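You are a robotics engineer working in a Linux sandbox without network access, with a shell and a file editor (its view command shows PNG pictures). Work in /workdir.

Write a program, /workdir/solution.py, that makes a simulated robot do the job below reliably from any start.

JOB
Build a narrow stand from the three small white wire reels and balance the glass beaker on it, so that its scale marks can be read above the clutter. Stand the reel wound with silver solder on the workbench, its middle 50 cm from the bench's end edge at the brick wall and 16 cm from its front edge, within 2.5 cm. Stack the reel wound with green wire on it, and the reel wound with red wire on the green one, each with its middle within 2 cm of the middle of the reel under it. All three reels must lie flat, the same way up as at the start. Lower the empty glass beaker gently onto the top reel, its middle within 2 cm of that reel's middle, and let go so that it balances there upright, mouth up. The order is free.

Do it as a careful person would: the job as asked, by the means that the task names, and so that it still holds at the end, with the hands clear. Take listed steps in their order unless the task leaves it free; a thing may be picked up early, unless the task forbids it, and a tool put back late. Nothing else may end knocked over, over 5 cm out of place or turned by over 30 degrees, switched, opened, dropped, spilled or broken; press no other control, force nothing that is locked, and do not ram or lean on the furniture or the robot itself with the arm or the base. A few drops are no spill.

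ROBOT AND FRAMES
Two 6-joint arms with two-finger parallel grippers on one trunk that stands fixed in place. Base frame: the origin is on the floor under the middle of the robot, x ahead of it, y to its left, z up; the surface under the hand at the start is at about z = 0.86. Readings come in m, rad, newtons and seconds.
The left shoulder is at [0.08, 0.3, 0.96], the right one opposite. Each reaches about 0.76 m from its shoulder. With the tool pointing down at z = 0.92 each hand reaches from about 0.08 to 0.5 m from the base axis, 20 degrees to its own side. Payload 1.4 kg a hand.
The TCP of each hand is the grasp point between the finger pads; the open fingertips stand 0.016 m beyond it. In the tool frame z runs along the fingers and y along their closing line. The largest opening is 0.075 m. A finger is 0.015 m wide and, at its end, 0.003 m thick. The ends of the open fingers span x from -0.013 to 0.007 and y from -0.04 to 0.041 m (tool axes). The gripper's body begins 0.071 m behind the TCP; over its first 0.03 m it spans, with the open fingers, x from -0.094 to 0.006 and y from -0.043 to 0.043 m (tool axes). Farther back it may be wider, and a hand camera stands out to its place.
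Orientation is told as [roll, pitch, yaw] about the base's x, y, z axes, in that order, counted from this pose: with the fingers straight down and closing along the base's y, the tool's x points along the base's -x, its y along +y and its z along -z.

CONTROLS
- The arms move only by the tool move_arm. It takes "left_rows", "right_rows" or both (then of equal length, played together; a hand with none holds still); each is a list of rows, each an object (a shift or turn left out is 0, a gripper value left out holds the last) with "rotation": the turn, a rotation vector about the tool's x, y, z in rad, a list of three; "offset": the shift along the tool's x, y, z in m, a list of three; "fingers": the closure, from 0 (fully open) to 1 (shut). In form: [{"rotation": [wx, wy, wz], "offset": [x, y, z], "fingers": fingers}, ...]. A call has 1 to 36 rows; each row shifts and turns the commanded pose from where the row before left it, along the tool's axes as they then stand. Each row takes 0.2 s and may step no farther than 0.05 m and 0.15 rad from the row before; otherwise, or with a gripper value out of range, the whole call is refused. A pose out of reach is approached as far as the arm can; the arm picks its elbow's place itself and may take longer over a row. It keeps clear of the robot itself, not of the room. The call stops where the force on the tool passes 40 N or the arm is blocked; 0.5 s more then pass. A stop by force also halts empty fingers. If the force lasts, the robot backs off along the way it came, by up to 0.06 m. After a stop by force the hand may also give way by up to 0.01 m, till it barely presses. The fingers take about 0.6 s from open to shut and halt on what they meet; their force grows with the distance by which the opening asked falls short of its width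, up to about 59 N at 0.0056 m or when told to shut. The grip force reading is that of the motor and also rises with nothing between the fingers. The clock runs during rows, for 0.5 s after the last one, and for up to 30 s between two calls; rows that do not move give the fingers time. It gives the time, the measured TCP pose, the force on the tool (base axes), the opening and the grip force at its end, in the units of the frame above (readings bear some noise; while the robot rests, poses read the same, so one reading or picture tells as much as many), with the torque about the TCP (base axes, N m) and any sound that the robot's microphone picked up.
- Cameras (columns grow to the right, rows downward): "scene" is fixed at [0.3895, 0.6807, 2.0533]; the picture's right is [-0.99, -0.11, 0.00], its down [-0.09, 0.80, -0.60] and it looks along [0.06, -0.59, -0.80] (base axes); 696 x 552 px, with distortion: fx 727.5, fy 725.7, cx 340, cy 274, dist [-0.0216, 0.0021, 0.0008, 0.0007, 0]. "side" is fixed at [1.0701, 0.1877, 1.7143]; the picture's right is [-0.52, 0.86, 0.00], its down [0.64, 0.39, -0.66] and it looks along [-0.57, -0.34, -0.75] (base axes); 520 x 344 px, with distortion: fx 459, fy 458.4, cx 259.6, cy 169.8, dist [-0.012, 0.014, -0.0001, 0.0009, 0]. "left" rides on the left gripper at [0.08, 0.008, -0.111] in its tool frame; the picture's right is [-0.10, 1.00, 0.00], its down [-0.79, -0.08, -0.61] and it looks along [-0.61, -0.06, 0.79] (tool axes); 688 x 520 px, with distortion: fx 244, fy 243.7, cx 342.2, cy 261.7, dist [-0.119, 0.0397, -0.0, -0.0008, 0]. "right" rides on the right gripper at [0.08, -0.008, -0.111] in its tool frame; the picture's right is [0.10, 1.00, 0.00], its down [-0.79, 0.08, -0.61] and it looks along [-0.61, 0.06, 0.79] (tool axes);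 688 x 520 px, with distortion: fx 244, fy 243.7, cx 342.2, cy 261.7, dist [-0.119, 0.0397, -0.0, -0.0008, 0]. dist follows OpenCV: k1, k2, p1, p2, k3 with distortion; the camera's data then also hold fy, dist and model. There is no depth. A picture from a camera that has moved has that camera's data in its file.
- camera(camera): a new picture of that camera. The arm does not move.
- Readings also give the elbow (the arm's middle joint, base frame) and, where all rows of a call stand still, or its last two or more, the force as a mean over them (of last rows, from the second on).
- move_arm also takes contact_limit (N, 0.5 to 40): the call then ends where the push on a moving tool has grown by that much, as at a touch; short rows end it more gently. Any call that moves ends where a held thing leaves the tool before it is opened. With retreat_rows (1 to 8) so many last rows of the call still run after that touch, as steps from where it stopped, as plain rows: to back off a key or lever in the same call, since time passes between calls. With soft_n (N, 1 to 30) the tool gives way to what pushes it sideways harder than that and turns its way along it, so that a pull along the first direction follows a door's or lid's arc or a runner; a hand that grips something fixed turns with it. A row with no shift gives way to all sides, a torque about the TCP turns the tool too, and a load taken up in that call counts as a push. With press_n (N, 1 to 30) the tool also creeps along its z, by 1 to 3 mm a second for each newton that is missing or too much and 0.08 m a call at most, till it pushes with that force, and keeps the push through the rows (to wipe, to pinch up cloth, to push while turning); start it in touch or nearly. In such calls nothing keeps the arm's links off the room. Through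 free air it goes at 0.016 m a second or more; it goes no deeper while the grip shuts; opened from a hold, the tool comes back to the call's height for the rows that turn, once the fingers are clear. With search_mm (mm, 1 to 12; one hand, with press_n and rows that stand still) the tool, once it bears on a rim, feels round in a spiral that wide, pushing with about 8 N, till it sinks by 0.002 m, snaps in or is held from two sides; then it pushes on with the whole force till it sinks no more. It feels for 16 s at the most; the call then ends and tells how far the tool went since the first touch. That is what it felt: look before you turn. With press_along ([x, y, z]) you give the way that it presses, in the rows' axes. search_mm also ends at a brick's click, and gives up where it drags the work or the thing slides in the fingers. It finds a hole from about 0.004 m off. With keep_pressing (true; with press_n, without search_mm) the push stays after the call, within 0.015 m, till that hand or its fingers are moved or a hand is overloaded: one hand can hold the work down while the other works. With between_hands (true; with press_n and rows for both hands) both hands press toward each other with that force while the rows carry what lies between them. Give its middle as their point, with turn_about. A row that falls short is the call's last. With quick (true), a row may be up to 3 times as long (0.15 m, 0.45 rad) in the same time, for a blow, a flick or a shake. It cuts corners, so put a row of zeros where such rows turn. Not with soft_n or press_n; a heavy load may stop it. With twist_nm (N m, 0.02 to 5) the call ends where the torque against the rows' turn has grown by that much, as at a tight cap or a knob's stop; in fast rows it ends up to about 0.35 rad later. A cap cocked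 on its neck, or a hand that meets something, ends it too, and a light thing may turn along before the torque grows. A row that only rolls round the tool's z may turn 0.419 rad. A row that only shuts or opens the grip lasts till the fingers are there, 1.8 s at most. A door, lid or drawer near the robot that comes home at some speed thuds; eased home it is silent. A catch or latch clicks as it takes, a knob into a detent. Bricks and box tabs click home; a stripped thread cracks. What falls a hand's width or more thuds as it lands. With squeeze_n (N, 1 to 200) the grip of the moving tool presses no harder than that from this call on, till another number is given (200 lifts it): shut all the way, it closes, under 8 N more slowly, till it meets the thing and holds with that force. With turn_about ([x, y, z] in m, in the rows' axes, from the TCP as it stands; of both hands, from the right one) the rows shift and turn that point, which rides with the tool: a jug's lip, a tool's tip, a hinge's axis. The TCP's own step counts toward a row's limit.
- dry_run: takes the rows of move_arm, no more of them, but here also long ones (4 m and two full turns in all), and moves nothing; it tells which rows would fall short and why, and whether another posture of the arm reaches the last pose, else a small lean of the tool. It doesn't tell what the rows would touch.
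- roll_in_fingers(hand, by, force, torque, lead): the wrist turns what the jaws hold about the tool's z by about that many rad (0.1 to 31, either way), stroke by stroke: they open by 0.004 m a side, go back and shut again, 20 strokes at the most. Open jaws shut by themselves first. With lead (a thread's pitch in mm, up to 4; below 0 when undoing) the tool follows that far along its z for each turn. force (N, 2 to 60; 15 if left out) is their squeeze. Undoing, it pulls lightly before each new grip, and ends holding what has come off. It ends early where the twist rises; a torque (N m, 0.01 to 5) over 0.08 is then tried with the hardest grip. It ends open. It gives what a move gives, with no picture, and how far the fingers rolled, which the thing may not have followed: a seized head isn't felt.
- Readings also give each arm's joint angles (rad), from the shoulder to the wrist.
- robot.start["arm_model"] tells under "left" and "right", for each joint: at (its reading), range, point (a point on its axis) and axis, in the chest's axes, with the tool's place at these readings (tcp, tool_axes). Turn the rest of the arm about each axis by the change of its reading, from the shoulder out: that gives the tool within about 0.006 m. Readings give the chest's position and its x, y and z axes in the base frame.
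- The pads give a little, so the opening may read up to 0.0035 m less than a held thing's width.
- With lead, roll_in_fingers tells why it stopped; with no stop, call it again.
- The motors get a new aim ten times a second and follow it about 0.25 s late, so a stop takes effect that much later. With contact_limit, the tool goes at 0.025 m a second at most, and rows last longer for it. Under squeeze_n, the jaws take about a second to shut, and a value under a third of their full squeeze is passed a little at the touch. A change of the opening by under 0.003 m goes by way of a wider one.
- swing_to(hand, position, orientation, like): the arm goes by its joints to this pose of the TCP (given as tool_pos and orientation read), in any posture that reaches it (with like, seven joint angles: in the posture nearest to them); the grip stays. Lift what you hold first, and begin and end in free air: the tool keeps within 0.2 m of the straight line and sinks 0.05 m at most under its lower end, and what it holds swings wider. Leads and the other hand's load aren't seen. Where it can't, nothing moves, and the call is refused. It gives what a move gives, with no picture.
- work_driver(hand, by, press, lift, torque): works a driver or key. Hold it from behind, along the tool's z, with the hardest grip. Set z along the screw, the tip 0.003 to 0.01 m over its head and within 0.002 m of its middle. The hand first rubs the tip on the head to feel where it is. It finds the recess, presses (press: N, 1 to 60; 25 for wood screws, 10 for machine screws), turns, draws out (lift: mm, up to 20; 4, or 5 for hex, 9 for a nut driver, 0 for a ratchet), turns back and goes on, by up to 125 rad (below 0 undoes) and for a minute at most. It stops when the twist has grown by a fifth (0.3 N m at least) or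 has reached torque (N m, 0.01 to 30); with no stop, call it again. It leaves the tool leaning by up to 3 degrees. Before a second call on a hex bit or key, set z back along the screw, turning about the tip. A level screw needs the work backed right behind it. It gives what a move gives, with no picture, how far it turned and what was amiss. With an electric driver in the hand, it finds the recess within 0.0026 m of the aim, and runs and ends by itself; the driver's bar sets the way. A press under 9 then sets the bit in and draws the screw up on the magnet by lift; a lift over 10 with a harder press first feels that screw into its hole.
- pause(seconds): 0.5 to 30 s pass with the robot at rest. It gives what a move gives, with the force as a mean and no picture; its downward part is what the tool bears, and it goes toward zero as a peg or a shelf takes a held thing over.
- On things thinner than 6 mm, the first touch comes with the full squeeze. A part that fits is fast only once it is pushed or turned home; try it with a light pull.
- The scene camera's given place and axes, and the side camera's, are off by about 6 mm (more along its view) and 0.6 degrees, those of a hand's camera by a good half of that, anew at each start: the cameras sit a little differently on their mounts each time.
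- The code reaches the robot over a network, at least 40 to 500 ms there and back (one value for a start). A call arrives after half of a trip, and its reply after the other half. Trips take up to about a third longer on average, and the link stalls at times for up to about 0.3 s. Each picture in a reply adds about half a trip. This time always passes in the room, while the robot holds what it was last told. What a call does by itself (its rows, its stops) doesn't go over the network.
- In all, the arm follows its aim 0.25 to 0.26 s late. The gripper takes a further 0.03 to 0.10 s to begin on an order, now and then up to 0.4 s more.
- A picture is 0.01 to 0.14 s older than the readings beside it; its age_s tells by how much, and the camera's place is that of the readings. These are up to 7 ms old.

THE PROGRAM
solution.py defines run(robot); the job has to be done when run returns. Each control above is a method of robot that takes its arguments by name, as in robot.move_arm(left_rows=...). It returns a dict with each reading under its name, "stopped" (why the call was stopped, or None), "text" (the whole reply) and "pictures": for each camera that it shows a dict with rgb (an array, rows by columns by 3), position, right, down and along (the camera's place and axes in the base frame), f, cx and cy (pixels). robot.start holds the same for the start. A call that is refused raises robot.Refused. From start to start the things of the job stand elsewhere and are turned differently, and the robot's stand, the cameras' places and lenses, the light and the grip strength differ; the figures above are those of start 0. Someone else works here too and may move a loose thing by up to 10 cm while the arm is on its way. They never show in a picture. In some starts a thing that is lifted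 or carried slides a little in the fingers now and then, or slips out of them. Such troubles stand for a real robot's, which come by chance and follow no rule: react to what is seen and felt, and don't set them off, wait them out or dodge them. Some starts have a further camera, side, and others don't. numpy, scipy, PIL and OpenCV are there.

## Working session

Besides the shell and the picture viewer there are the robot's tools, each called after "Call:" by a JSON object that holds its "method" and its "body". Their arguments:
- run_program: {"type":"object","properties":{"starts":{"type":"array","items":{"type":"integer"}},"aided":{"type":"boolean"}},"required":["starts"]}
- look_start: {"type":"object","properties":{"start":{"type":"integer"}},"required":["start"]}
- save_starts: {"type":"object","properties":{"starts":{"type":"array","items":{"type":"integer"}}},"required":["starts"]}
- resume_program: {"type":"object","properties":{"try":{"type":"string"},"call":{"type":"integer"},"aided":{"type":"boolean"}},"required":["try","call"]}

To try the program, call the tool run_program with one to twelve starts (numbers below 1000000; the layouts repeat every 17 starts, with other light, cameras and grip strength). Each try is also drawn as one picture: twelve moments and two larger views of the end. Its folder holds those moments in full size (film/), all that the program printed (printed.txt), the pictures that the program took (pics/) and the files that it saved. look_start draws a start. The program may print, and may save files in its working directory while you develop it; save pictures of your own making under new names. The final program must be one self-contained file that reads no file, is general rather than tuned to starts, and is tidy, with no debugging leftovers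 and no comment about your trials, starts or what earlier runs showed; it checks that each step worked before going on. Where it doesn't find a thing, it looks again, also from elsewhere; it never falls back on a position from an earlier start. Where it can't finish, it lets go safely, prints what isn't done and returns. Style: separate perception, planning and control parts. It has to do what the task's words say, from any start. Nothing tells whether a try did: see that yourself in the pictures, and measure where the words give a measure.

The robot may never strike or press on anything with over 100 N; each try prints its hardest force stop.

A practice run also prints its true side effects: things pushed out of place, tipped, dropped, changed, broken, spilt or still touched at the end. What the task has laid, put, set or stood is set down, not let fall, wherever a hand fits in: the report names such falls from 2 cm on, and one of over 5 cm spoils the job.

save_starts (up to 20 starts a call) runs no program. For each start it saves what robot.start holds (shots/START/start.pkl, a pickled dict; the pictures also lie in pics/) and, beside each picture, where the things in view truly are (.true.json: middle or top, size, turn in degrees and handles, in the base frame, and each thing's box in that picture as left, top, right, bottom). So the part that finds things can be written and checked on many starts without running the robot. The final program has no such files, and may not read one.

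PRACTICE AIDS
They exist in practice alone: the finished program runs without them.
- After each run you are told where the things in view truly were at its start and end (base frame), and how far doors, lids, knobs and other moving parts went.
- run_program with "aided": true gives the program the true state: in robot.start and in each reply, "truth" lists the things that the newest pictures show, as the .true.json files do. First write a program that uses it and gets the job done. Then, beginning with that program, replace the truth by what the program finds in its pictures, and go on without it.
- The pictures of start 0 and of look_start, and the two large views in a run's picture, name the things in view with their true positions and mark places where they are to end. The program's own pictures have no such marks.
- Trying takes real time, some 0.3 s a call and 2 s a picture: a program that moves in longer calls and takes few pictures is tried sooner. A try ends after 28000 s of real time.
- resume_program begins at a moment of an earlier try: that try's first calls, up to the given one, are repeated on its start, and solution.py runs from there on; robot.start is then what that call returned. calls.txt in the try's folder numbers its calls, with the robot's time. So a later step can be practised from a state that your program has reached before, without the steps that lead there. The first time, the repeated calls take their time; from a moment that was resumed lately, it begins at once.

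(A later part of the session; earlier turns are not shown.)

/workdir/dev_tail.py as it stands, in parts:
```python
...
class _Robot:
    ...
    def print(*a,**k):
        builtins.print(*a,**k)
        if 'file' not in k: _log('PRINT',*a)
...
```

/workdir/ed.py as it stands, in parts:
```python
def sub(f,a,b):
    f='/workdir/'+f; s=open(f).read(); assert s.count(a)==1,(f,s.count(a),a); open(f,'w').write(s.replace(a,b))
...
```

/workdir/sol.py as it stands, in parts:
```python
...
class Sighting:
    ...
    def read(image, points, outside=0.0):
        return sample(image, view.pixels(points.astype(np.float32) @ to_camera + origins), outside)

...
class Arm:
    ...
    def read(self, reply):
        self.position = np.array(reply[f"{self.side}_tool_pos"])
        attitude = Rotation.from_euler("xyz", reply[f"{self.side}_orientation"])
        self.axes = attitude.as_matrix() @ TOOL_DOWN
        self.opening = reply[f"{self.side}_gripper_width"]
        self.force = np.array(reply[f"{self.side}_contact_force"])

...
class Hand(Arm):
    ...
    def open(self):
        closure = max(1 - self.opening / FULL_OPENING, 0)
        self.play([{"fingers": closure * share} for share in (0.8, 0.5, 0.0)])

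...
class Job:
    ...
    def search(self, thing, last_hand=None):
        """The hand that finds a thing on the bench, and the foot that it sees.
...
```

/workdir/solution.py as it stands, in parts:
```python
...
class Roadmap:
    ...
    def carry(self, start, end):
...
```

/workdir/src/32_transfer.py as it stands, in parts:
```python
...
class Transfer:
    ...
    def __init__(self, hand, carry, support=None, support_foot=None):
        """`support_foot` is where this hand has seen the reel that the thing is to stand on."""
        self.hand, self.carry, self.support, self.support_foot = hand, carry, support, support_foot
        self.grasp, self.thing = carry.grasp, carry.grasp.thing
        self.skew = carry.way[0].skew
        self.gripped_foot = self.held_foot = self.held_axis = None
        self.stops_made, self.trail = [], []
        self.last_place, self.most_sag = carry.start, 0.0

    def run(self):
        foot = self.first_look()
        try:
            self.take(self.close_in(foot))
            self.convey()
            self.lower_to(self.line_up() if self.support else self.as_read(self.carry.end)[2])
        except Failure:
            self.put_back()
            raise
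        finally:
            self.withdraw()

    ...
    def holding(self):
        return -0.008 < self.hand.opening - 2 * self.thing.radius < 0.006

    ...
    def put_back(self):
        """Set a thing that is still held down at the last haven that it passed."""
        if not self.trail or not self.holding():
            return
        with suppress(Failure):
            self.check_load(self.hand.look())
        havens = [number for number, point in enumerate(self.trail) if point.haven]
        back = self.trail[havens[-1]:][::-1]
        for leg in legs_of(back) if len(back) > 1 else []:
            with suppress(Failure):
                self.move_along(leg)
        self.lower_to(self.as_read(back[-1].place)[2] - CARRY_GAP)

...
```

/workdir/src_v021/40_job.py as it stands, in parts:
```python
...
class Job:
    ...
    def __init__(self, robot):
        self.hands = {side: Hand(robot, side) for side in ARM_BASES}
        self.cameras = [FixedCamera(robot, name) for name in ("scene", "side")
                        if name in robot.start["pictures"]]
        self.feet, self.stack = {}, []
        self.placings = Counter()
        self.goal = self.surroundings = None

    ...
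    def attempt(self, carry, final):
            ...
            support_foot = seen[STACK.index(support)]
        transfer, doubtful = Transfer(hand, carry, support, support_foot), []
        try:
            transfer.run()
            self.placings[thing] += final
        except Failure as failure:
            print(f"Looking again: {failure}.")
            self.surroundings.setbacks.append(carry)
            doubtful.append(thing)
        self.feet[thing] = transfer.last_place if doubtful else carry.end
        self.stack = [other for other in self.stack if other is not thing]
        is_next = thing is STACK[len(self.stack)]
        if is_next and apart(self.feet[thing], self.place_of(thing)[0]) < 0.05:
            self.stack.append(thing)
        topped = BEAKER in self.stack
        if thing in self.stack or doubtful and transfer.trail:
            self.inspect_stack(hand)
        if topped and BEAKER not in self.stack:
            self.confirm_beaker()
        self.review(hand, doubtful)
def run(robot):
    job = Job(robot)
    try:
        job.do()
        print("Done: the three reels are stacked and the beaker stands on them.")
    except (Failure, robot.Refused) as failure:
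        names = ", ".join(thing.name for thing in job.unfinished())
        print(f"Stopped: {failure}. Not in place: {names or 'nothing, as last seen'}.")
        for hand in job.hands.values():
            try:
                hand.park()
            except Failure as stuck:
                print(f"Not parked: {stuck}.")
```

```bash
cd /workdir && n=$(grep -n "left the tool" runs/013_start108/log.txt | head -1 | cut -d: -f1); sed -n "$((n-22)),$((n+14))p" runs/013_start108/log.txt | cut -c1-330
```

```text
[654 900]   mv l 1 [534.8, 68.3, 940.0] lead [3.4, -1.9, 10.1] [-1.0, -1.3, 0.2] F [-0.6, -0.1, -3.4] w 75.0
[655 900]    fit bea m0.60 d [1.1, 1.3, 1.0] ax [-0.7, 0.1] err [3.4, -5.2, 11.5] z 0.0 tilt 0 
[655 900]    twist l [-1.7, -0.3, -0.1] foot [589.6, 76.0, 870.9]
[656 902]   mv l 2 [560.5, 70.8, 956.3] lead [2.3, -0.4, -5.1] [0.5, 0.6, -0.3] F [-4.0, 2.6, 0.2] w 75.0
[657 903]   mv l 1 [559.7, 72.4, 939.8] lead [2.4, -0.5, -3.9] [0.5, 0.6, -0.2] F [-2.6, 0.9, 0.0] w 75.0
[658 903]    fit bea m0.62 d [-1.0, 1.9, -0.6] ax [0.4, -0.2] err [1.7, -3.2, 10.3] z 0.0 tilt 0 
[658 903]    twist l [-1.6, -0.6, -0.3] foot [589.1, 77.6, 870.5]
[659 905]   mv l 2 [589.0, 77.8, 941.6] lead [2.2, -0.9, -5.2] [0.5, 0.8, -0.2] F [-4.7, 2.6, 0.0] w 75.0
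[660 905]    fit bea m0.65 d [0.1, 1.4, -1.5] ax [-1.8, -0.3] err [2.2, -1.9, 8.9] z 0.0 tilt 0 
[660 905]    twist l [-1.6, 1.2, -0.4] foot [586.9, 78.7, 869.0]
[660 905] >take
[661 907]   mv l 1 [589.0, 78.2, 941.7] lead [2.2, -1.3, -5.3] [0.2, 0.3, -0.3] F [-3.3, 0.6, 0.5] w 68.0
[662 907]    fit bea m0.59 d [0.5, -1.7, 0.1] ax [-0.5, 0.1] err [-0.6, -3.0, 9.0] z 0.0 tilt 0 
[662 907] >convey
[663 909]   mv l 2 [587.6, 79.6, 943.3] lead [2.8, -0.8, 13.1] [-0.7, -1.2, 0.1] F [0.9, -0.9, -3.2] w 68.0
[664 910]   mv l 1 [586.4, 80.4, 954.0] lead [4.8, -1.0, 20.2] [-1.3, -2.4, 0.4] F [-0.6, 0.4, -3.2] w 68.0
[665 911]   mv l 1 [587.5, 79.8, 960.4] lead [5.7, -0.7, 21.0] [-1.4, -3.0, 0.6] F [1.0, -0.6, -2.9] w 68.0
[666 911]    fit bea m0.38 d [0.0, 0.0, 0.0] ax [-0.2, 0.0] err [-0.2, -2.2, 11.1] z 17.0 tilt 0 F
[666 911]    fit bea m0.63 d [-0.1, -0.0, -1.2] ax [-0.1, 0.1] err [-0.3, -2.2, 9.8] z 17.0 tilt 0 H
[667 914]   mv l 7 [590.7, 78.4, 965.9] lead [3.7, -0.1, 17.6] [-0.8, -2.9, -0.3] F [6.6, -3.2, -3.2] w 68.0
[668 914]    fit bea m0.60 d [-0.0, 0.0, -0.0] ax [-0.4, 1.2] err [0.6, -1.8, 15.2] z 17.0 tilt 3 F
[668 914]    fit bea m0.64 d [0.4, -0.2, 0.3] ax [-1.3, 1.9] err [1.0, -2.0, 15.5] z 17.0 tilt 3 H
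[669 918] REPLY stopped in row 6 (left hand): the held thing left the tool; the commanded pose is now the measured one ["left joints allow a turn about the tool's z of: [2.094, -2.094]", 'stopped in row 6 (left hand): the held thing left the tool; the commanded pose is now the measured one']
[669 918] >put_back
[669 918] >withdraw
[670 920]   mv l 3 [590.8, 78.7, 1055.4] lead [0.2, 0.1, 0.8] [-0.1, -0.2, -0.0] F [1.3, -0.7, 0.4] w 74.7
[671 922]   mv l 4 [540.8, 100.0, 1048.2] lead [-0.6, -0.0, 8.0] [-0.5, -1.1, -0.0] F [4.5, -1.5, 1.6] w 74.7
[672 923]   mv l 3 [536.5, 101.1, 1097.5] lead [-1.6, 0.7, 10.9] [-0.5, -1.0, -0.1] F [-1.9, 0.7, -3.8] w 74.7
[672 923] PRINT Looking again: the left arm was stopped (stopped in row 6 (left hand): the held thing left the tool; the commanded pose is now the measured one).
[672 923] >inspect_stack
[673 925]   mv l 6 [529.4, 5.0, 1055.4] lead [-0.0, -2.2, -5.5] [0.5, 0.4, -0.2] F [-4.4, 2.1, -2.0] w 74.7
[674 927]   mv l 1 [530.8, 2.1, 1036.3] lead [0.2, -2.2, -2.9] [0.2, -0.2, 0.1] F [-11.0, 6.7, -6.1] w 74.7
[675 927]    fit red m0.82 d [4.0, -16.8, -0.4] ax [-2.3, 1.2] err [6.2, -12.6, 8.5] z 56.0 tilt 0 
[675 927]    twist l [-1.5, 3.8, -0.5] foot [602.6, -57.2, 920.3]
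[675 927]    fit gre m0.77 d [2.6, 3.2, -0.0] ax [-0.0, 0.0] err [0.3, -9.0, 4.3] z 28.0 tilt 0 L
[675 927]    fit sol m0.67 d [-0.1, 3.1, 0.0] ax [0.0, -0.0] err [0.2, -7.8, 4.3] z 0.0 tilt 0 L
[675 927] >review
```

```bash
cd /workdir && cat > t_slides.py <<'EOF'
import re,glob,ast
import numpy as np
for f in sorted(glob.glob('runs/*/log.txt')):
    if f<'runs/009': continue
    L=open(f).read().splitlines()
    held=False; rel=None; pos=None; plan=''; lastpos=None
    for l in L:
        if 'PLAN' in l: plan=' '.join(l.split('[')[1].split()[3:])
        if '>take' in l: held=True; rel=None
        if '>touch_down' in l or '>withdraw' in l: held=False
        m=re.search(r'mv . (\d+) (\[.*?\]) lead.* w ([\d.]+)',l)
        if m: pos=np.array(ast.literal_eval(m[2])); w=float(m[3])
        m=re.search(r'fit (\w+) m([\d.]+) d (\[.*?\]) ax (\[.*?\]) err (\[.*?\]) z ([-\d.]+) tilt (\d+) (\w*)',l)
        if m and held and (m[8]=='H' or rel is None):
            r=pos[2]-float(m[6])
            d=ast.literal_eval(m[3])
            if rel is not None and (r-rel>6 and d[2]<-3.5 or r-rel>12):
                print(f.split('/')[1],l.split(']')[0]+']',plan,'| slide %.1f'%(r-rel),'seen',d,'z',lastz,'->',m[6],'tilt',m[7],'move',(pos-lastpos).round(0),'w',lastw,w)
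            rel=r; lastpos=pos; lastz=m[6]; lastw=w
EOF
python3 t_slides.py
```

```text
012_start11 [56 86] solder reel right 40.0 | slide 18.7 seen [1.8, 0.1, -17.5] z 0.0 -> 0.0 tilt 0 move [ 3.  2. 19.] w 50.6 51.3
012_start23 [222 347] red reel right 46.0 | slide 12.8 seen [-0.1, -0.1, 0.3] z 29.0 -> 21.0 tilt 1 move [-18. -62.   5.] w 50.2 50.2
013_start101 [49 75] solder reel right 33.0 | slide 17.9 seen [0.5, 0.1, -18.4] z 17.0 -> 2.0 tilt 0 move [-3. 60.  3.] w 50.8 51.2
017_start102 [240 301] beaker left 63.0 | slide 7.0 seen [3.0, -2.1, -4.2] z 20.0 -> 102.0 tilt 3 move [ 2. -4. 89.] w 67.7 68.0
017_start111 [209 290] beaker right 58.0 | slide 11.0 seen [-1.1, -0.9, -10.8] z 0.0 -> 7.0 tilt 1 move [-0.  1. 18.] w 69.4 68.6
018_start123 [242 374] beaker left 52.0 | slide 28.6 seen [-4.2, 1.9, -30.2] z 12.0 -> -1.0 tilt 2 move [  4. -60.  16.] w 68.5 68.5
019_start128 [94 137] green reel right 40.0 | slide 23.2 seen [-1.5, -0.2, -18.9] z 0.0 -> -2.0 tilt 21 move [ 0.  0. 21.] w 50.4 51.1
020_start127 [95 129] green reel right 46.0 | slide 6.7 seen [-1.5, -0.4, -5.3] z 19.0 -> 16.0 tilt 2 move [ 2. 40.  4.] w 51.5 51.7
```

```bash
cd /workdir && cat > /tmp/e.py <<'EOF'
import sys; sys.path.insert(0,'/workdir')
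from ed import *
print(open('/workdir/ed.py').read())
EOF
python3 /tmp/e.py
```

```text
def sub(f,a,b):
    f='/workdir/'+f; s=open(f).read(); assert s.count(a)==1,(f,s.count(a),a); open(f,'w').write(s.replace(a,b))
def between(f,a,b,new):
    f='/workdir/'+f; s=open(f).read(); i=s.index(a); j=s.index(b,i) if b else len(s); open(f,'w').write(s[:i]+new+s[j:])
```

View /workdir/runs/021_start2001/film.png

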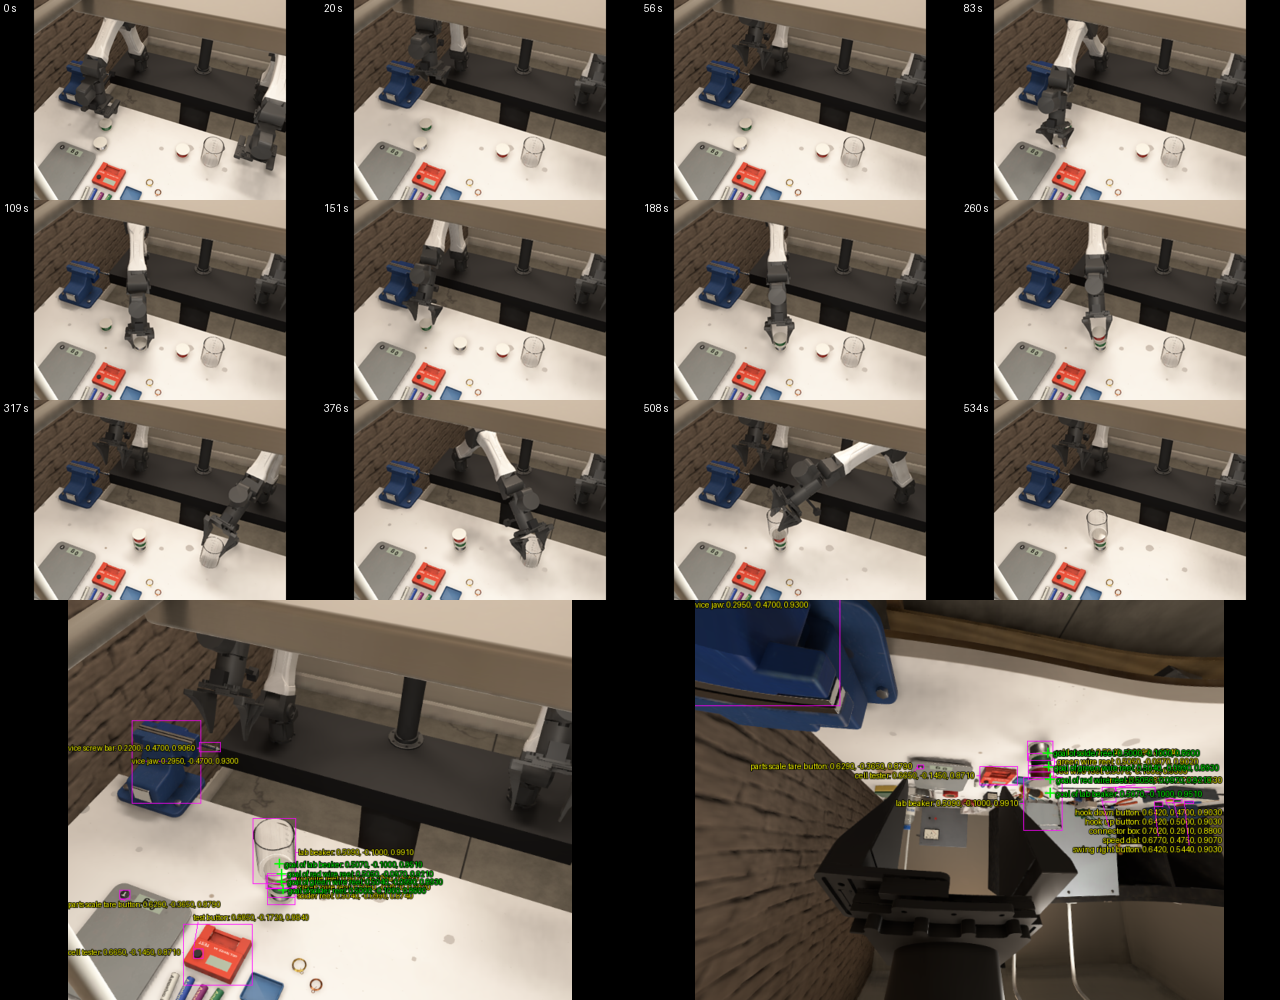

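```bash
cd /workdir && cat > /tmp/e.py <<'EOF'
import sys; sys.path.insert(0,'/workdir')
from ed import *
sub('src/32_transfer.py','''        self.last_place, self.most_sag = carry.start, 0.0
''','''        self.last_place, self.most_sag, self.lost = carry.start, 0.0, False
''')
sub('src/32_transfer.py','''        except Failure:
            self.put_back()
            raise
''','''        except Failure:
            self.lost = bool(self.trail) and not self.holding()
            self.put_back()
            raise
''')
sub('src/32_transfer.py','''        if not self.trail or not self.holding():
            return
''','''        if not self.trail or self.lost:
            return
''')
sub('src/40_job.py','''        self.feet, self.stack = {}, []
''','''        self.feet, self.stack, self.fallen_reels = {}, [], set()
''')
sub('src/40_job.py','''            doubtful.append(thing)
        self.feet[thing] =''','''            doubtful.append(thing)
        if transfer.lost and thing.is_reel:
            self.fallen_reels.add(thing)
        self.feet[thing] =''')
sub('src/40_job.py','''                print(f"Not parked: {stuck}.")
''','''                print(f"Not parked: {stuck}.")
    for reel in job.fallen_reels:
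        print(f"Not assured: the {reel.name} fell and may be upside down; its faces look alike.")
''')
EOF
python3 /tmp/e.py && ./build.sh final && python3 t_unused.py; python3 -c "import solution" && diff <(cat src_v021/[0-9]*.py) solution.py; awk 'length>100' solution.py | wc -l; md5sum solution.py; cp -r src src_v022
```

```text
[('_', 485)]
1296c1296
<         self.last_place, self.most_sag = carry.start, 0.0
---
>         self.last_place, self.most_sag, self.lost = carry.start, 0.0, False
1304a1305
>             self.lost = bool(self.trail) and not self.holding()
1452c1453
<         if not self.trail or not self.holding():
---
>         if not self.trail or self.lost:
1498c1499
<         self.feet, self.stack = {}, []
---
>         self.feet, self.stack, self.fallen_reels = {}, [], set()
1676a1678,1679
>         if transfer.lost and thing.is_reel:
>             self.fallen_reels.add(thing)
1702a1706,1707
>     for reel in job.fallen_reels:
>         print(f"Not assured: the {reel.name} fell and may be upside down; its faces look alike.")
0
2d2c8e737343f54d2da268cfb1960d01  solution.py
```

Call:
{"method": "run_program", "body": {"starts": [2010,2011,2012,2013,2014,2015,2016,2017,2018,2019]}}

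```text
start 2010: the program ran to its end; ended at 541 s after 448 calls; force stops 0; side effects: none; picture: runs/022_start2010/film.png
truly, at the start (base frame, m): solder reel middle [0.639, -0.291, 0.874], turned 21.0 degrees; workbench right end top [0.63, -0.32, 0.86], turned -90.0 degrees; green wire reel middle [0.539, -0.293, 0.874], turned 129.0 degrees; red wire reel middle [0.541, 0.041, 0.874], turned 88.0 degrees; lab beaker middle [0.714, 0.115, 0.907], turned -60.0 degrees; vice jaw middle [0.395, -0.52, 0.93], slid to 0.0 (shut 0.0, open 0.08); vice screw bar middle [0.32, -0.52, 0.906], turned to 0.0 degrees (shut 0.0, open 200.0); parts scale tare button middle [0.729, -0.415, 0.879], slid to -0.0 (shut 0.0, open 0.002); control cable middle [0.767, 0.323, 0.863]; hook up button middle [0.742, 0.45, 0.903], slid to -0.0 (shut 0.0, open 0.003); cell tester middle [0.765, -0.195, 0.871], turned -90.0 degrees; test button middle [0.785, -0.222, 0.884], slid to -0.0 (shut 0.0, open 0.003); swing right button middle [0.742, 0.494, 0.903], slid to -0.0 (shut 0.0, open 0.003); crane controller middle [0.758, 0.472, 0.88], turned -90.0 degrees; speed dial middle [0.777, 0.425, 0.907], turned to -0.0 degrees (shut -60.0, open 60.0); brass wire coil middle [0.73, -0.056, 0.862], turned 130.0 degrees
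truly, at the end (base frame, m): solder reel middle [0.607, -0.152, 0.874], turned 71.0 degrees; workbench right end top [0.63, -0.32, 0.86], turned -90.0 degrees; green wire reel middle [0.606, -0.151, 0.902], turned 142.0 degrees; red wire reel middle [0.608, -0.153, 0.93], turned 67.0 degrees; lab beaker middle [0.613, -0.151, 0.991], turned -93.0 degrees; vice screw bar middle [0.32, -0.52, 0.906], turned to 0.0 degrees (shut 0.0, open 200.0); vice jaw middle [0.395, -0.52, 0.93], slid to 0.0 (shut 0.0, open 0.08)
truly, parts that move: vice jaw slides from 0 (shut) to 80 (open) mm: 0 at the start, 0 to 0 on the way, 0 at the end; vice screw bar turns from 0 (shut) to 200 (open) degrees: 0 at the start, 0 to 0 on the way, 0 at the end; parts scale tare button slides from 0 (shut) to 2 (open) mm: -0 at the start, -0 to -0 on the way, -0 at the end; hook up button slides from 0 (shut) to 3 (open) mm: -0 at the start, -0 to -0 on the way, -0 at the end; test button slides from 0 (shut) to 3 (open) mm: -0 at the start, -0 to -0 on the way, -0 at the end; swing right button slides from 0 (shut) to 3 (open) mm: -0 at the start, -0 to -0 on the way, -0 at the end; speed dial turns from -60 (shut) to 60 (open) degrees: -0 at the start, -0 to -0 on the way, -0 at the end; crane boom turns from 0 (shut) to 360 (open) degrees: -0 at the start, -0 to -0 on the way, -0 at the end
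Looking again: the red reel is not where it was put.
Done: the three reels are stacked and the beaker stands on them.

start 2011: the program ran to its end; ended at 343 s after 239 calls; force stops 0; side effects: none; picture: runs/022_start2011/film.png
truly, at the start (base frame, m): solder reel middle [0.596, -0.225, 0.874], turned -131.0 degrees; workbench right end top [0.58, -0.27, 0.86], turned -90.0 degrees; green wire reel middle [0.497, -0.247, 0.874], turned -37.0 degrees; red wire reel middle [0.477, 0.05, 0.874], turned 83.0 degrees; lab beaker middle [0.54, 0.159, 0.907], turned -62.0 degrees; vice jaw middle [0.345, -0.47, 0.93], slid to 0.0 (shut 0.0, open 0.08); vice screw bar middle [0.27, -0.47, 0.906], turned to 0.0 degrees (shut 0.0, open 200.0); parts scale tare button middle [0.679, -0.365, 0.879], slid to -0.0 (shut 0.0, open 0.002); control cable middle [0.717, 0.373, 0.863]; hook down button middle [0.692, 0.47, 0.903], slid to -0.0 (shut 0.0, open 0.003); connector box middle [0.752, 0.291, 0.88], turned -85.0 degrees; cell tester middle [0.715, -0.145, 0.871], turned -90.0 degrees; hook up button middle [0.692, 0.5, 0.903], slid to -0.0 (shut 0.0, open 0.003); test button middle [0.735, -0.172, 0.884], slid to -0.0 (shut 0.0, open 0.003); parts scale middle [0.765, -0.31, 0.869], turned -90.0 degrees; speed dial middle [0.727, 0.475, 0.907], turned to -0.0 degrees (shut -60.0, open 60.0)
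truly, at the end (base frame, m): solder reel middle [0.556, -0.099, 0.874], turned -116.0 degrees; workbench right end top [0.58, -0.27, 0.86], turned -90.0 degrees; green wire reel middle [0.557, -0.098, 0.902], turned -22.0 degrees; red wire reel middle [0.556, -0.101, 0.93], turned 64.0 degrees; lab beaker middle [0.557, -0.097, 0.991], turned -86.0 degrees; vice jaw middle [0.345, -0.47, 0.93], slid to 0.0 (shut 0.0, open 0.08); vice screw bar middle [0.27, -0.47, 0.906], turned to 0.0 degrees (shut 0.0, open 200.0); parts scale tare button middle [0.679, -0.365, 0.879], slid to -0.0 (shut 0.0, open 0.002); hook down button middle [0.692, 0.47, 0.903], slid to -0.0 (shut 0.0, open 0.003)
truly, parts that move: vice jaw slides from 0 (shut) to 80 (open) mm: 0 at the start, 0 to 0 on the way, 0 at the end; vice screw bar turns from 0 (shut) to 200 (open) degrees: 0 at the start, 0 to 0 on the way, 0 at the end; parts scale tare button slides from 0 (shut) to 2 (open) mm: -0 at the start, -0 to -0 on the way, -0 at the end; hook down button slides from 0 (shut) to 3 (open) mm: -0 at the start, -0 to -0 on the way, -0 at the end; hook up button slides from 0 (shut) to 3 (open) mm: -0 at the start, -0 to -0 on the way, -0 at the end; test button slides from 0 (shut) to 3 (open) mm: -0 at the start, -0 to -0 on the way, -0 at the end; speed dial turns from -60 (shut) to 60 (open) degrees: -0 at the start, -0 to -0 on the way, -0 at the end; crane hook turns from -100 (shut) to 100 (open) degrees: -0 at the start, -0 to -0 on the way, -0 at the end
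Done: the three reels are stacked and the beaker stands on them.

start 2012: the program ran to its end; ended at 444 s after 377 calls; force stops 0; side effects: none; picture: runs/022_start2012/film.png
truly, at the start (base frame, m): solder reel middle [0.638, -0.201, 0.874], turned -11.0 degrees; workbench right end top [0.63, -0.22, 0.86], turned -90.0 degrees; green wire reel middle [0.548, -0.217, 0.874], turned -44.0 degrees; red wire reel middle [0.548, 0.112, 0.874], turned -172.0 degrees; lab beaker middle [0.598, 0.256, 0.907], turned -145.0 degrees; vice jaw middle [0.395, -0.42, 0.93], slid to 0.0 (shut 0.0, open 0.08); vice screw bar middle [0.32, -0.42, 0.906], turned to 0.0 degrees (shut 0.0, open 200.0); parts scale tare button middle [0.729, -0.315, 0.879], slid to -0.0 (shut 0.0, open 0.002); control cable middle [0.767, 0.423, 0.863]; cell tester middle [0.765, -0.095, 0.871], turned -90.0 degrees; connector box middle [0.802, 0.341, 0.88], turned -85.0 degrees; test button middle [0.785, -0.122, 0.884], slid to -0.0 (shut 0.0, open 0.003); hook down button middle [0.742, 0.52, 0.903], slid to -0.0 (shut 0.0, open 0.003); copper wire coil middle [0.753, 0.082, 0.862], turned 90.0 degrees; brass wire coil middle [0.73, 0.044, 0.862], turned 130.0 degrees; parts scale middle [0.815, -0.26, 0.869], turned -90.0 degrees
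truly, at the end (base frame, m): solder reel middle [0.602, -0.049, 0.874], turned 26.0 degrees; workbench right end top [0.63, -0.22, 0.86], turned -90.0 degrees; green wire reel middle [0.603, -0.051, 0.902], turned -14.0 degrees; red wire reel middle [0.606, -0.052, 0.93], turned 178.0 degrees; lab beaker middle [0.609, -0.051, 0.991], turned -168.0 degrees; vice screw bar middle [0.32, -0.42, 0.906], turned to 0.0 degrees (shut 0.0, open 200.0); vice jaw middle [0.395, -0.42, 0.93], slid to 0.0 (shut 0.0, open 0.08)
truly, parts that move: vice jaw slides from 0 (shut) to 80 (open) mm: 0 at the start, 0 to 0 on the way, 0 at the end; vice screw bar turns from 0 (shut) to 200 (open) degrees: 0 at the start, 0 to 0 on the way, 0 at the end; parts scale tare button slides from 0 (shut) to 2 (open) mm: -0 at the start, -0 to -0 on the way, -0 at the end; test button slides from 0 (shut) to 3 (open) mm: -0 at the start, -0 to -0 on the way, -0 at the end; hook down button slides from 0 (shut) to 3 (open) mm: -0 at the start, -0 to -0 on the way, -0 at the end; hoist line slides from -44 (shut) to 69 (open) mm: 0 at the start, 0 to 0 on the way, 0 at the end; crane hook turns from -100 (shut) to 100 (open) degrees: -0 at the start, -0 to -0 on the way, -0 at the end; crane boom turns from 0 (shut) to 360 (open) degrees: -0 at the start, -0 to -0 on the way, -0 at the end
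Looking again: the solder reel is no longer where it was.
Done: the three reels are stacked and the beaker stands on them.

start 2013: the program ran to its end; ended at 334 s after 235 calls; force stops 0; side effects: none; picture: runs/022_start2013/film.png
truly, at the start (base frame, m): solder reel middle [0.558, -0.314, 0.874], turned 177.0 degrees; workbench right end top [0.53, -0.32, 0.86], turned -90.0 degrees; green wire reel middle [0.446, -0.304, 0.874], turned 42.0 degrees; red wire reel middle [0.436, 0.065, 0.874], turned 111.0 degrees; lab beaker middle [0.548, -0.001, 0.907], turned -35.0 degrees; vice screw bar middle [0.22, -0.52, 0.906], turned to 0.0 degrees (shut 0.0, open 200.0); vice jaw middle [0.295, -0.52, 0.93], slid to 0.0 (shut 0.0, open 0.08); control cable middle [0.667, 0.323, 0.863]; hook down button middle [0.642, 0.42, 0.903], slid to -0.0 (shut 0.0, open 0.003); hook up button middle [0.642, 0.45, 0.903], slid to -0.0 (shut 0.0, open 0.003); speed dial middle [0.677, 0.425, 0.907], turned to -0.0 degrees (shut -60.0, open 60.0); connector box middle [0.702, 0.241, 0.88], turned -85.0 degrees; crane controller middle [0.658, 0.472, 0.88], turned -90.0 degrees; swing right button middle [0.642, 0.494, 0.903], slid to -0.0 (shut 0.0, open 0.003); solder coil middle [0.723, 0.245, 0.917], turned -118.0 degrees; swing left button middle [0.642, 0.524, 0.903], slid to -0.0 (shut 0.0, open 0.003)
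truly, at the end (base frame, m): solder reel middle [0.503, -0.153, 0.874], turned -163.0 degrees; workbench right end top [0.53, -0.32, 0.86], turned -90.0 degrees; green wire reel middle [0.503, -0.153, 0.902], turned 60.0 degrees; red wire reel middle [0.505, -0.155, 0.93], turned 83.0 degrees; lab beaker middle [0.505, -0.157, 0.991], turned -49.0 degrees; vice jaw middle [0.295, -0.52, 0.93], slid to 0.0 (shut 0.0, open 0.08); vice screw bar middle [0.22, -0.52, 0.906], turned to 0.0 degrees (shut 0.0, open 200.0); parts scale tare button middle [0.629, -0.415, 0.879], slid to -0.0 (shut 0.0, open 0.002); hook down button middle [0.642, 0.42, 0.903], slid to -0.0 (shut 0.0, open 0.003); hook up button middle [0.642, 0.45, 0.903], slid to -0.0 (shut 0.0, open 0.003); control cable middle [0.667, 0.323, 0.863]; swing right button middle [0.642, 0.494, 0.903], slid to -0.0 (shut 0.0, open 0.003); speed dial middle [0.677, 0.425, 0.907], turned to -0.0 degrees (shut -60.0, open 60.0); cell tester middle [0.665, -0.195, 0.871], turned -90.0 degrees; test button middle [0.685, -0.222, 0.884], slid to -0.0 (shut 0.0, open 0.003); crane controller middle [0.658, 0.472, 0.88], turned -90.0 degrees
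truly, parts that move: vice screw bar turns from 0 (shut) to 200 (open) degrees: 0 at the start, 0 to 0 on the way, 0 at the end; vice jaw slides from 0 (shut) to 80 (open) mm: 0 at the start, 0 to 0 on the way, 0 at the end; hook down button slides from 0 (shut) to 3 (open) mm: -0 at the start, -0 to -0 on the way, -0 at the end; hook up button slides from 0 (shut) to 3 (open) mm: -0 at the start, -0 to -0 on the way, -0 at the end; speed dial turns from -60 (shut) to 60 (open) degrees: -0 at the start, -0 to -0 on the way, -0 at the end; swing right button slides from 0 (shut) to 3 (open) mm: -0 at the start, -0 to -0 on the way, -0 at the end; swing left button slides from 0 (shut) to 3 (open) mm: -0 at the start, -0 to -0 on the way, -0 at the end; parts scale tare button slides from 0 (shut) to 2 (open) mm: -0 at the start, -0 to -0 on the way, -0 at the end
Done: the three reels are stacked and the beaker stands on them.

start 2014: the program ran to its end; ended at 463 s after 339 calls; force stops 0; side effects: none; picture: runs/022_start2014/film.png
truly, at the start (base frame, m): solder reel middle [0.653, -0.293, 0.874], turned 30.0 degrees; workbench right end top [0.63, -0.27, 0.86], turned -90.0 degrees; green wire reel middle [0.545, -0.269, 0.874], turned 1.0 degrees; red wire reel middle [0.547, 0.084, 0.874], turned -172.0 degrees; lab beaker middle [0.588, 0.208, 0.907], turned 8.0 degrees; vice jaw middle [0.395, -0.47, 0.93], slid to 0.0 (shut 0.0, open 0.08); vice screw bar middle [0.32, -0.47, 0.906], turned to 0.0 degrees (shut 0.0, open 200.0); parts scale tare button middle [0.729, -0.365, 0.879], slid to -0.0 (shut 0.0, open 0.002); control cable middle [0.767, 0.373, 0.863]; cell tester middle [0.765, -0.145, 0.871], turned -90.0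 degrees; hook up button middle [0.742, 0.5, 0.903], slid to -0.0 (shut 0.0, open 0.003); test button middle [0.785, -0.172, 0.884], slid to -0.0 (shut 0.0, open 0.003); connector box middle [0.802, 0.291, 0.88], turned -85.0 degrees; parts scale middle [0.815, -0.31, 0.869], turned -90.0 degrees; speed dial middle [0.777, 0.475, 0.907], turned to -0.0 degrees (shut -60.0, open 60.0); swing right button middle [0.742, 0.544, 0.903], slid to -0.0 (shut 0.0, open 0.003)
truly, at the end (base frame, m): solder reel middle [0.604, -0.099, 0.874], turned 53.0 degrees; workbench right end top [0.63, -0.27, 0.86], turned -90.0 degrees; green wire reel middle [0.603, -0.098, 0.902], turned 33.0 degrees; red wire reel middle [0.604, -0.101, 0.93], turned 170.0 degrees; lab beaker middle [0.604, -0.099, 0.991], turned -20.0 degrees; vice screw bar middle [0.32, -0.47, 0.906], turned to 0.0 degrees (shut 0.0, open 200.0); vice jaw middle [0.395, -0.47, 0.93], slid to 0.0 (shut 0.0, open 0.08)
truly, parts that move: vice jaw slides from 0 (shut) to 80 (open) mm: 0 at the start, 0 to 0 on the way, 0 at the end; vice screw bar turns from 0 (shut) to 200 (open) degrees: 0 at the start, 0 to 0 on the way, 0 at the end; parts scale tare button slides from 0 (shut) to 2 (open) mm: -0 at the start, -0 to -0 on the way, -0 at the end; hook up button slides from 0 (shut) to 3 (open) mm: -0 at the start, -0 to -0 on the way, -0 at the end; test button slides from 0 (shut) to 3 (open) mm: -0 at the start, -0 to -0 on the way, -0 at the end; speed dial turns from -60 (shut) to 60 (open) degrees: -0 at the start, -0 to -0 on the way, -0 at the end; swing right button slides from 0 (shut) to 3 (open) mm: -0 at the start, -0 to -0 on the way, -0 at the end; hoist line slides from -44 (shut) to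 69 (open) mm: 0 at the start, 0 to 0 on the way, 0 at the end
Looking again: the right arm did not finish a move (stopped in row 9 (right hand): the held thing left the tool; the commanded pose is now the measured one).
Looking again: the beaker slid in the fingers.
Done: the three reels are stacked and the beaker stands on them.
Not assured: the solder reel fell and may be upside down; its faces look alike.

start 2015: the program ran to its end; ended at 273 s after 241 calls; force stops 0; side effects: none; picture: runs/022_start2015/film.png
truly, at the start (base frame, m): solder reel middle [0.581, -0.308, 0.874], turned 9.0 degrees; workbench right end top [0.58, -0.32, 0.86], turned -90.0 degrees; green wire reel middle [0.471, -0.314, 0.874], turned 149.0 degrees; red wire reel middle [0.492, 0.018, 0.874], turned -99.0 degrees; lab beaker middle [0.597, 0.074, 0.907], turned -142.0 degrees; vice jaw middle [0.345, -0.52, 0.93], slid to 0.0 (shut 0.0, open 0.08); vice screw bar middle [0.27, -0.52, 0.906], turned to 0.0 degrees (shut 0.0, open 200.0); parts scale tare button middle [0.679, -0.415, 0.879], slid to -0.0 (shut 0.0, open 0.002); hook down button middle [0.692, 0.42, 0.903], slid to -0.0 (shut 0.0, open 0.003); control cable middle [0.717, 0.323, 0.863]; hook up button middle [0.692, 0.45, 0.903], slid to -0.0 (shut 0.0, open 0.003); cell tester middle [0.715, -0.195, 0.871], turned -90.0 degrees; test button middle [0.735, -0.222, 0.884], slid to -0.0 (shut 0.0, open 0.003); swing right button middle [0.692, 0.494, 0.903], slid to -0.0 (shut 0.0, open 0.003); speed dial middle [0.727, 0.425, 0.907], turned to -0.0 degrees (shut -60.0, open 60.0); crane controller middle [0.708, 0.472, 0.88], turned -90.0 degrees
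truly, at the end (base frame, m): solder reel middle [0.551, -0.15, 0.874], turned 23.0 degrees; workbench right end top [0.58, -0.32, 0.86], turned -90.0 degrees; green wire reel middle [0.552, -0.146, 0.902], turned -178.0 degrees; red wire reel middle [0.55, -0.146, 0.93], turned -121.0 degrees; lab beaker middle [0.553, -0.146, 0.991], turned -162.0 degrees; vice jaw middle [0.345, -0.52, 0.93], slid to 0.0 (shut 0.0, open 0.08); vice screw bar middle [0.27, -0.52, 0.906], turned to 0.0 degrees (shut 0.0, open 200.0); parts scale tare button middle [0.679, -0.415, 0.879], slid to -0.0 (shut 0.0, open 0.002)
truly, parts that move: vice jaw slides from 0 (shut) to 80 (open) mm: 0 at the start, 0 to 0 on the way, 0 at the end; vice screw bar turns from 0 (shut) to 200 (open) degrees: 0 at the start, 0 to 0 on the way, 0 at the end; parts scale tare button slides from 0 (shut) to 2 (open) mm: -0 at the start, -0 to -0 on the way, -0 at the end; hook down button slides from 0 (shut) to 3 (open) mm: -0 at the start, -0 to -0 on the way, -0 at the end; hook up button slides from 0 (shut) to 3 (open) mm: -0 at the start, -0 to -0 on the way, -0 at the end; test button slides from 0 (shut) to 3 (open) mm: -0 at the start, -0 to -0 on the way, -0 at the end; swing right button slides from 0 (shut) to 3 (open) mm: -0 at the start, -0 to -0 on the way, -0 at the end; speed dial turns from -60 (shut) to 60 (open) degrees: -0 at the start, -0 to -0 on the way, -0 at the end
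Done: the three reels are stacked and the beaker stands on them.

start 2016: the program ran to its end; ended at 393 s after 316 calls; force stops 0; side effects: none; picture: runs/022_start2016/film.png
truly, at the start (base frame, m): solder reel middle [0.658, -0.273, 0.874], turned 78.0 degrees; workbench right end top [0.63, -0.27, 0.86], turned -90.0 degrees; green wire reel middle [0.533, -0.279, 0.874], turned 48.0 degrees; red wire reel middle [0.553, 0.117, 0.874], turned -177.0 degrees; lab beaker middle [0.685, 0.141, 0.907], turned -44.0 degrees; vice jaw middle [0.395, -0.47, 0.93], slid to 0.0 (shut 0.0, open 0.08); vice screw bar middle [0.32, -0.47, 0.906], turned to 0.0 degrees (shut 0.0, open 200.0); parts scale tare button middle [0.729, -0.365, 0.879], slid to -0.0 (shut 0.0, open 0.002); control cable middle [0.767, 0.373, 0.863]; hook down button middle [0.742, 0.47, 0.903], slid to -0.0 (shut 0.0, open 0.003); hook up button middle [0.742, 0.5, 0.903], slid to -0.0 (shut 0.0, open 0.003); cell tester middle [0.765, -0.145, 0.871], turned -90.0 degrees; connector box middle [0.802, 0.291, 0.88], turned -85.0 degrees; test button middle [0.785, -0.172, 0.884], slid to -0.0 (shut 0.0, open 0.003); parts scale middle [0.815, -0.31, 0.869], turned -90.0 degrees; speed dial middle [0.777, 0.475, 0.907], turned to -0.0 degrees (shut -60.0, open 60.0)
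truly, at the end (base frame, m): solder reel middle [0.601, -0.103, 0.874], turned 125.0 degrees; workbench right end top [0.63, -0.27, 0.86], turned -90.0 degrees; green wire reel middle [0.601, -0.102, 0.902], turned 110.0 degrees; red wire reel middle [0.6, -0.104, 0.93], turned 158.0 degrees; lab beaker middle [0.599, -0.099, 0.991], turned -66.0 degrees; vice screw bar middle [0.32, -0.47, 0.906], turned to 0.0 degrees (shut 0.0, open 200.0); vice jaw middle [0.395, -0.47, 0.93], slid to 0.0 (shut 0.0, open 0.08)
truly, parts that move: vice jaw slides from 0 (shut) to 80 (open) mm: 0 at the start, 0 to 0 on the way, 0 at the end; vice screw bar turns from 0 (shut) to 200 (open) degrees: 0 at the start, 0 to 0 on the way, 0 at the end; parts scale tare button slides from 0 (shut) to 2 (open) mm: -0 at the start, -0 to -0 on the way, -0 at the end; hook down button slides from 0 (shut) to 3 (open) mm: -0 at the start, -0 to -0 on the way, -0 at the end; hook up button slides from 0 (shut) to 3 (open) mm: -0 at the start, -0 to -0 on the way, -0 at the end; test button slides from 0 (shut) to 3 (open) mm: -0 at the start, -0 to -0 on the way, -0 at the end; speed dial turns from -60 (shut) to 60 (open) degrees: -0 at the start, -0 to -0 on the way, -0 at the end; crane boom turns from 0 (shut) to 360 (open) degrees: -0 at the start, -0 to -0 on the way, -0 at the end
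Done: the three reels are stacked and the beaker stands on them.

start 2017: the program ran to its end; ended at 389 s after 258 calls; force stops 0; side effects: none; picture: runs/022_start2017/film.png
truly, at the start (base frame, m): solder reel middle [0.602, -0.229, 0.874], turned -8.0 degrees; workbench right end top [0.58, -0.27, 0.86], turned -90.0 degrees; green wire reel middle [0.486, -0.23, 0.874], turned -92.0 degrees; red wire reel middle [0.486, 0.125, 0.874], turned 139.0 degrees; lab beaker middle [0.607, 0.155, 0.907], turned -108.0 degrees; vice jaw middle [0.345, -0.47, 0.93], slid to 0.0 (shut 0.0, open 0.08); vice screw bar middle [0.27, -0.47, 0.906], turned to 0.0 degrees (shut 0.0, open 200.0); parts scale tare button middle [0.679, -0.365, 0.879], slid to -0.0 (shut 0.0, open 0.002); control cable middle [0.717, 0.373, 0.863]; hook down button middle [0.692, 0.47, 0.903], slid to -0.0 (shut 0.0, open 0.003); connector box middle [0.752, 0.291, 0.88], turned -85.0 degrees; cell tester middle [0.715, -0.145, 0.871], turned -90.0 degrees; hook up button middle [0.692, 0.5, 0.903], slid to -0.0 (shut 0.0, open 0.003); test button middle [0.735, -0.172, 0.884], slid to -0.0 (shut 0.0, open 0.003); parts scale middle [0.765, -0.31, 0.869], turned -90.0 degrees; speed dial middle [0.727, 0.475, 0.907], turned to -0.0 degrees (shut -60.0, open 60.0)
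truly, at the end (base frame, m): solder reel middle [0.551, -0.108, 0.874], turned 12.0 degrees; workbench right end top [0.58, -0.27, 0.86], turned -90.0 degrees; green wire reel middle [0.551, -0.107, 0.902], turned -80.0 degrees; red wire reel middle [0.55, -0.109, 0.93], turned 115.0 degrees; lab beaker middle [0.551, -0.111, 0.991], turned -143.0 degrees; vice jaw middle [0.345, -0.47, 0.93], slid to 0.0 (shut 0.0, open 0.08); vice screw bar middle [0.27, -0.47, 0.906], turned to 0.0 degrees (shut 0.0, open 200.0); parts scale tare button middle [0.679, -0.365, 0.879], slid to -0.0 (shut 0.0, open 0.002)
truly, parts that move: vice jaw slides from 0 (shut) to 80 (open) mm: 0 at the start, 0 to 0 on the way, 0 at the end; vice screw bar turns from 0 (shut) to 200 (open) degrees: 0 at the start, 0 to 0 on the way, 0 at the end; parts scale tare button slides from 0 (shut) to 2 (open) mm: -0 at the start, -0 to -0 on the way, -0 at the end; hook down button slides from 0 (shut) to 3 (open) mm: -0 at the start, -0 to -0 on the way, -0 at the end; hook up button slides from 0 (shut) to 3 (open) mm: -0 at the start, -0 to -0 on the way, -0 at the end; test button slides from 0 (shut) to 3 (open) mm: -0 at the start, -0 to -0 on the way, -0 at the end; speed dial turns from -60 (shut) to 60 (open) degrees: -0 at the start, -0 to -0 on the way, -0 at the end; crane hook turns from -100 (shut) to 100 (open) degrees: -0 at the start, -0 to -0 on the way, -0 at the end
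Looking again: the solder reel is no longer where it was.
Done: the three reels are stacked and the beaker stands on them.

start 2018: the program ran to its end; ended at 394 s after 277 calls; force stops 0; side effects: none; picture: runs/022_start2018/film.png
truly, at the start (base frame, m): solder reel middle [0.56, -0.24, 0.874], turned -90.0 degrees; workbench right end top [0.53, -0.27, 0.86], turned -90.0 degrees; green wire reel middle [0.47, -0.268, 0.874], turned 139.0 degrees; red wire reel middle [0.472, 0.059, 0.874], turned -96.0 degrees; lab beaker middle [0.461, 0.165, 0.907], turned -95.0 degrees; vice jaw middle [0.295, -0.47, 0.93], slid to 0.0 (shut 0.0, open 0.08); parts scale tare button middle [0.629, -0.365, 0.879], slid to -0.0 (shut 0.0, open 0.002); vice screw bar middle [0.22, -0.47, 0.906], turned to 0.0 degrees (shut 0.0, open 200.0); control cable middle [0.667, 0.373, 0.863]; hook down button middle [0.642, 0.47, 0.903], slid to -0.0 (shut 0.0, open 0.003); connector box middle [0.702, 0.291, 0.88], turned -85.0 degrees; cell tester middle [0.665, -0.145, 0.871], turned -90.0 degrees; test button middle [0.685, -0.172, 0.884], slid to -0.0 (shut 0.0, open 0.003); hook up button middle [0.642, 0.5, 0.903], slid to -0.0 (shut 0.0, open 0.003); parts scale middle [0.715, -0.31, 0.869], turned -90.0 degrees; solder coil middle [0.723, 0.295, 0.917], turned -118.0 degrees
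truly, at the end (base frame, m): solder reel middle [0.502, -0.096, 0.874], turned -36.0 degrees; workbench right end top [0.53, -0.27, 0.86], turned -90.0 degrees; green wire reel middle [0.502, -0.094, 0.902], turned 158.0 degrees; red wire reel middle [0.502, -0.098, 0.93], turned -126.0 degrees; lab beaker middle [0.506, -0.097, 0.991], turned -118.0 degrees; vice jaw middle [0.295, -0.47, 0.93], slid to 0.0 (shut 0.0, open 0.08); vice screw bar middle [0.22, -0.47, 0.906], turned to 0.0 degrees (shut 0.0, open 200.0); parts scale tare button middle [0.629, -0.365, 0.879], slid to -0.0 (shut 0.0, open 0.002); hook down button middle [0.642, 0.47, 0.903], slid to -0.0 (shut 0.0, open 0.003); control cable middle [0.667, 0.373, 0.863]; hook up button middle [0.642, 0.5, 0.903], slid to -0.0 (shut 0.0, open 0.003); connector box middle [0.702, 0.291, 0.88], turned -85.0 degrees; test button middle [0.685, -0.172, 0.884], slid to -0.0 (shut 0.0, open 0.003); cell tester middle [0.665, -0.145, 0.871], turned -90.0 degrees; speed dial middle [0.677, 0.475, 0.907], turned to -0.0 degrees (shut -60.0, open 60.0); solder coil middle [0.723, 0.295, 0.917], turned -118.0 degrees
truly, parts that move: vice jaw slides from 0 (shut) to 80 (open) mm: 0 at the start, 0 to 0 on the way, 0 at the end; parts scale tare button slides from 0 (shut) to 2 (open) mm: -0 at the start, -0 to -0 on the way, -0 at the end; vice screw bar turns from 0 (shut) to 200 (open) degrees: 0 at the start, 0 to 0 on the way, 0 at the end; hook down button slides from 0 (shut) to 3 (open) mm: -0 at the start, -0 to -0 on the way, -0 at the end; test button slides from 0 (shut) to 3 (open) mm: -0 at the start, -0 to -0 on the way, -0 at the end; hook up button slides from 0 (shut) to 3 (open) mm: -0 at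 the start, -0 to -0 on the way, -0 at the end; hoist line slides from -44 (shut) to 69 (open) mm: 0 at the start, 0 to 0 on the way, 0 at the end; crane hook turns from -100 (shut) to 100 (open) degrees: -0 at the start, -0 to -0 on the way, -0 at the end
Looking again: the right arm did not finish a move (stopped in row 8 (right hand): the held thing left the tool; the commanded pose is now the measured one).
Done: the three reels are stacked and the beaker stands on them.
Not assured: the solder reel fell and may be upside down; its faces look alike.

start 2019: the program ran to its end; ended at 293 s after 244 calls; force stops 0; side effects: none; picture: runs/022_start2019/film.png
truly, at the start (base frame, m): solder reel middle [0.546, -0.272, 0.874], turned -135.0 degrees; workbench right end top [0.53, -0.27, 0.86], turned -90.0 degrees; green wire reel middle [0.423, -0.263, 0.874], turned -51.0 degrees; red wire reel middle [0.453, 0.067, 0.874], turned -95.0 degrees; lab beaker middle [0.499, 0.16, 0.907], turned -155.0 degrees; vice jaw middle [0.295, -0.47, 0.93], slid to 0.0 (shut 0.0, open 0.08); vice screw bar middle [0.22, -0.47, 0.906], turned to 0.0 degrees (shut 0.0, open 200.0); control cable middle [0.667, 0.373, 0.863]; hook down button middle [0.642, 0.47, 0.903], slid to -0.0 (shut 0.0, open 0.003); connector box middle [0.702, 0.291, 0.88], turned -85.0 degrees; hook up button middle [0.642, 0.5, 0.903], slid to -0.0 (shut 0.0, open 0.003); solder coil middle [0.723, 0.295, 0.917], turned -118.0 degrees; parts scale tare button middle [0.629, -0.365, 0.879], slid to -0.0 (shut 0.0, open 0.002); crane hook middle [0.723, 0.295, 0.937], turned to -0.0 degrees (shut -100.0, open 100.0); speed dial middle [0.677, 0.475, 0.907], turned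 to -0.0 degrees (shut -60.0, open 60.0); hoist line middle [0.723, 0.295, 0.963], slid to 0.0 (shut -0.044, open 0.069)
truly, at the end (base frame, m): solder reel middle [0.507, -0.099, 0.874], turned -115.0 degrees; workbench right end top [0.53, -0.27, 0.86], turned -90.0 degrees; green wire reel middle [0.506, -0.096, 0.902], turned -18.0 degrees; red wire reel middle [0.507, -0.1, 0.93], turned -115.0 degrees; lab beaker middle [0.508, -0.099, 0.991], turned -177.0 degrees; vice jaw middle [0.295, -0.47, 0.93], slid to 0.0 (shut 0.0, open 0.08); vice screw bar middle [0.22, -0.47, 0.906], turned to 0.0 degrees (shut 0.0, open 200.0); parts scale tare button middle [0.629, -0.365, 0.879], slid to -0.0 (shut 0.0, open 0.002); hook down button middle [0.642, 0.47, 0.903], slid to -0.0 (shut 0.0, open 0.003); control cable middle [0.667, 0.373, 0.863]; hook up button middle [0.642, 0.5, 0.903], slid to -0.0 (shut 0.0, open 0.003); connector box middle [0.702, 0.291, 0.88], turned -85.0 degrees; speed dial middle [0.677, 0.475, 0.907], turned to -0.0 degrees (shut -60.0, open 60.0); solder coil middle [0.723, 0.295, 0.917], turned -118.0 degrees; test button middle [0.685, -0.172, 0.884], slid to -0.0 (shut 0.0, open 0.003); swing right button middle [0.642, 0.544, 0.903], slid to -0.0 (shut 0.0, open 0.003)
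truly, parts that move: vice jaw slides from 0 (shut) to 80 (open) mm: 0 at the start, 0 to 0 on the way, 0 at the end; vice screw bar turns from 0 (shut) to 200 (open) degrees: 0 at the start, 0 to 0 on the way, 0 at the end; hook down button slides from 0 (shut) to 3 (open) mm: -0 at the start, -0 to -0 on the way, -0 at the end; hook up button slides from 0 (shut) to 3 (open) mm: -0 at the start, -0 to -0 on the way, -0 at the end; parts scale tare button slides from 0 (shut) to 2 (open) mm: -0 at the start, -0 to -0 on the way, -0 at the end; crane hook turns from -100 (shut) to 100 (open) degrees: -0 at the start, -0 to -0 on the way, -0 at the end; speed dial turns from -60 (shut) to 60 (open) degrees: -0 at the start, -0 to -0 on the way, -0 at the end; hoist line slides from -44 (shut) to 69 (open) mm: 0 at the start, 0 to 0 on the way, 0 at the end
Done: the three reels are stacked and the beaker stands on them.
```

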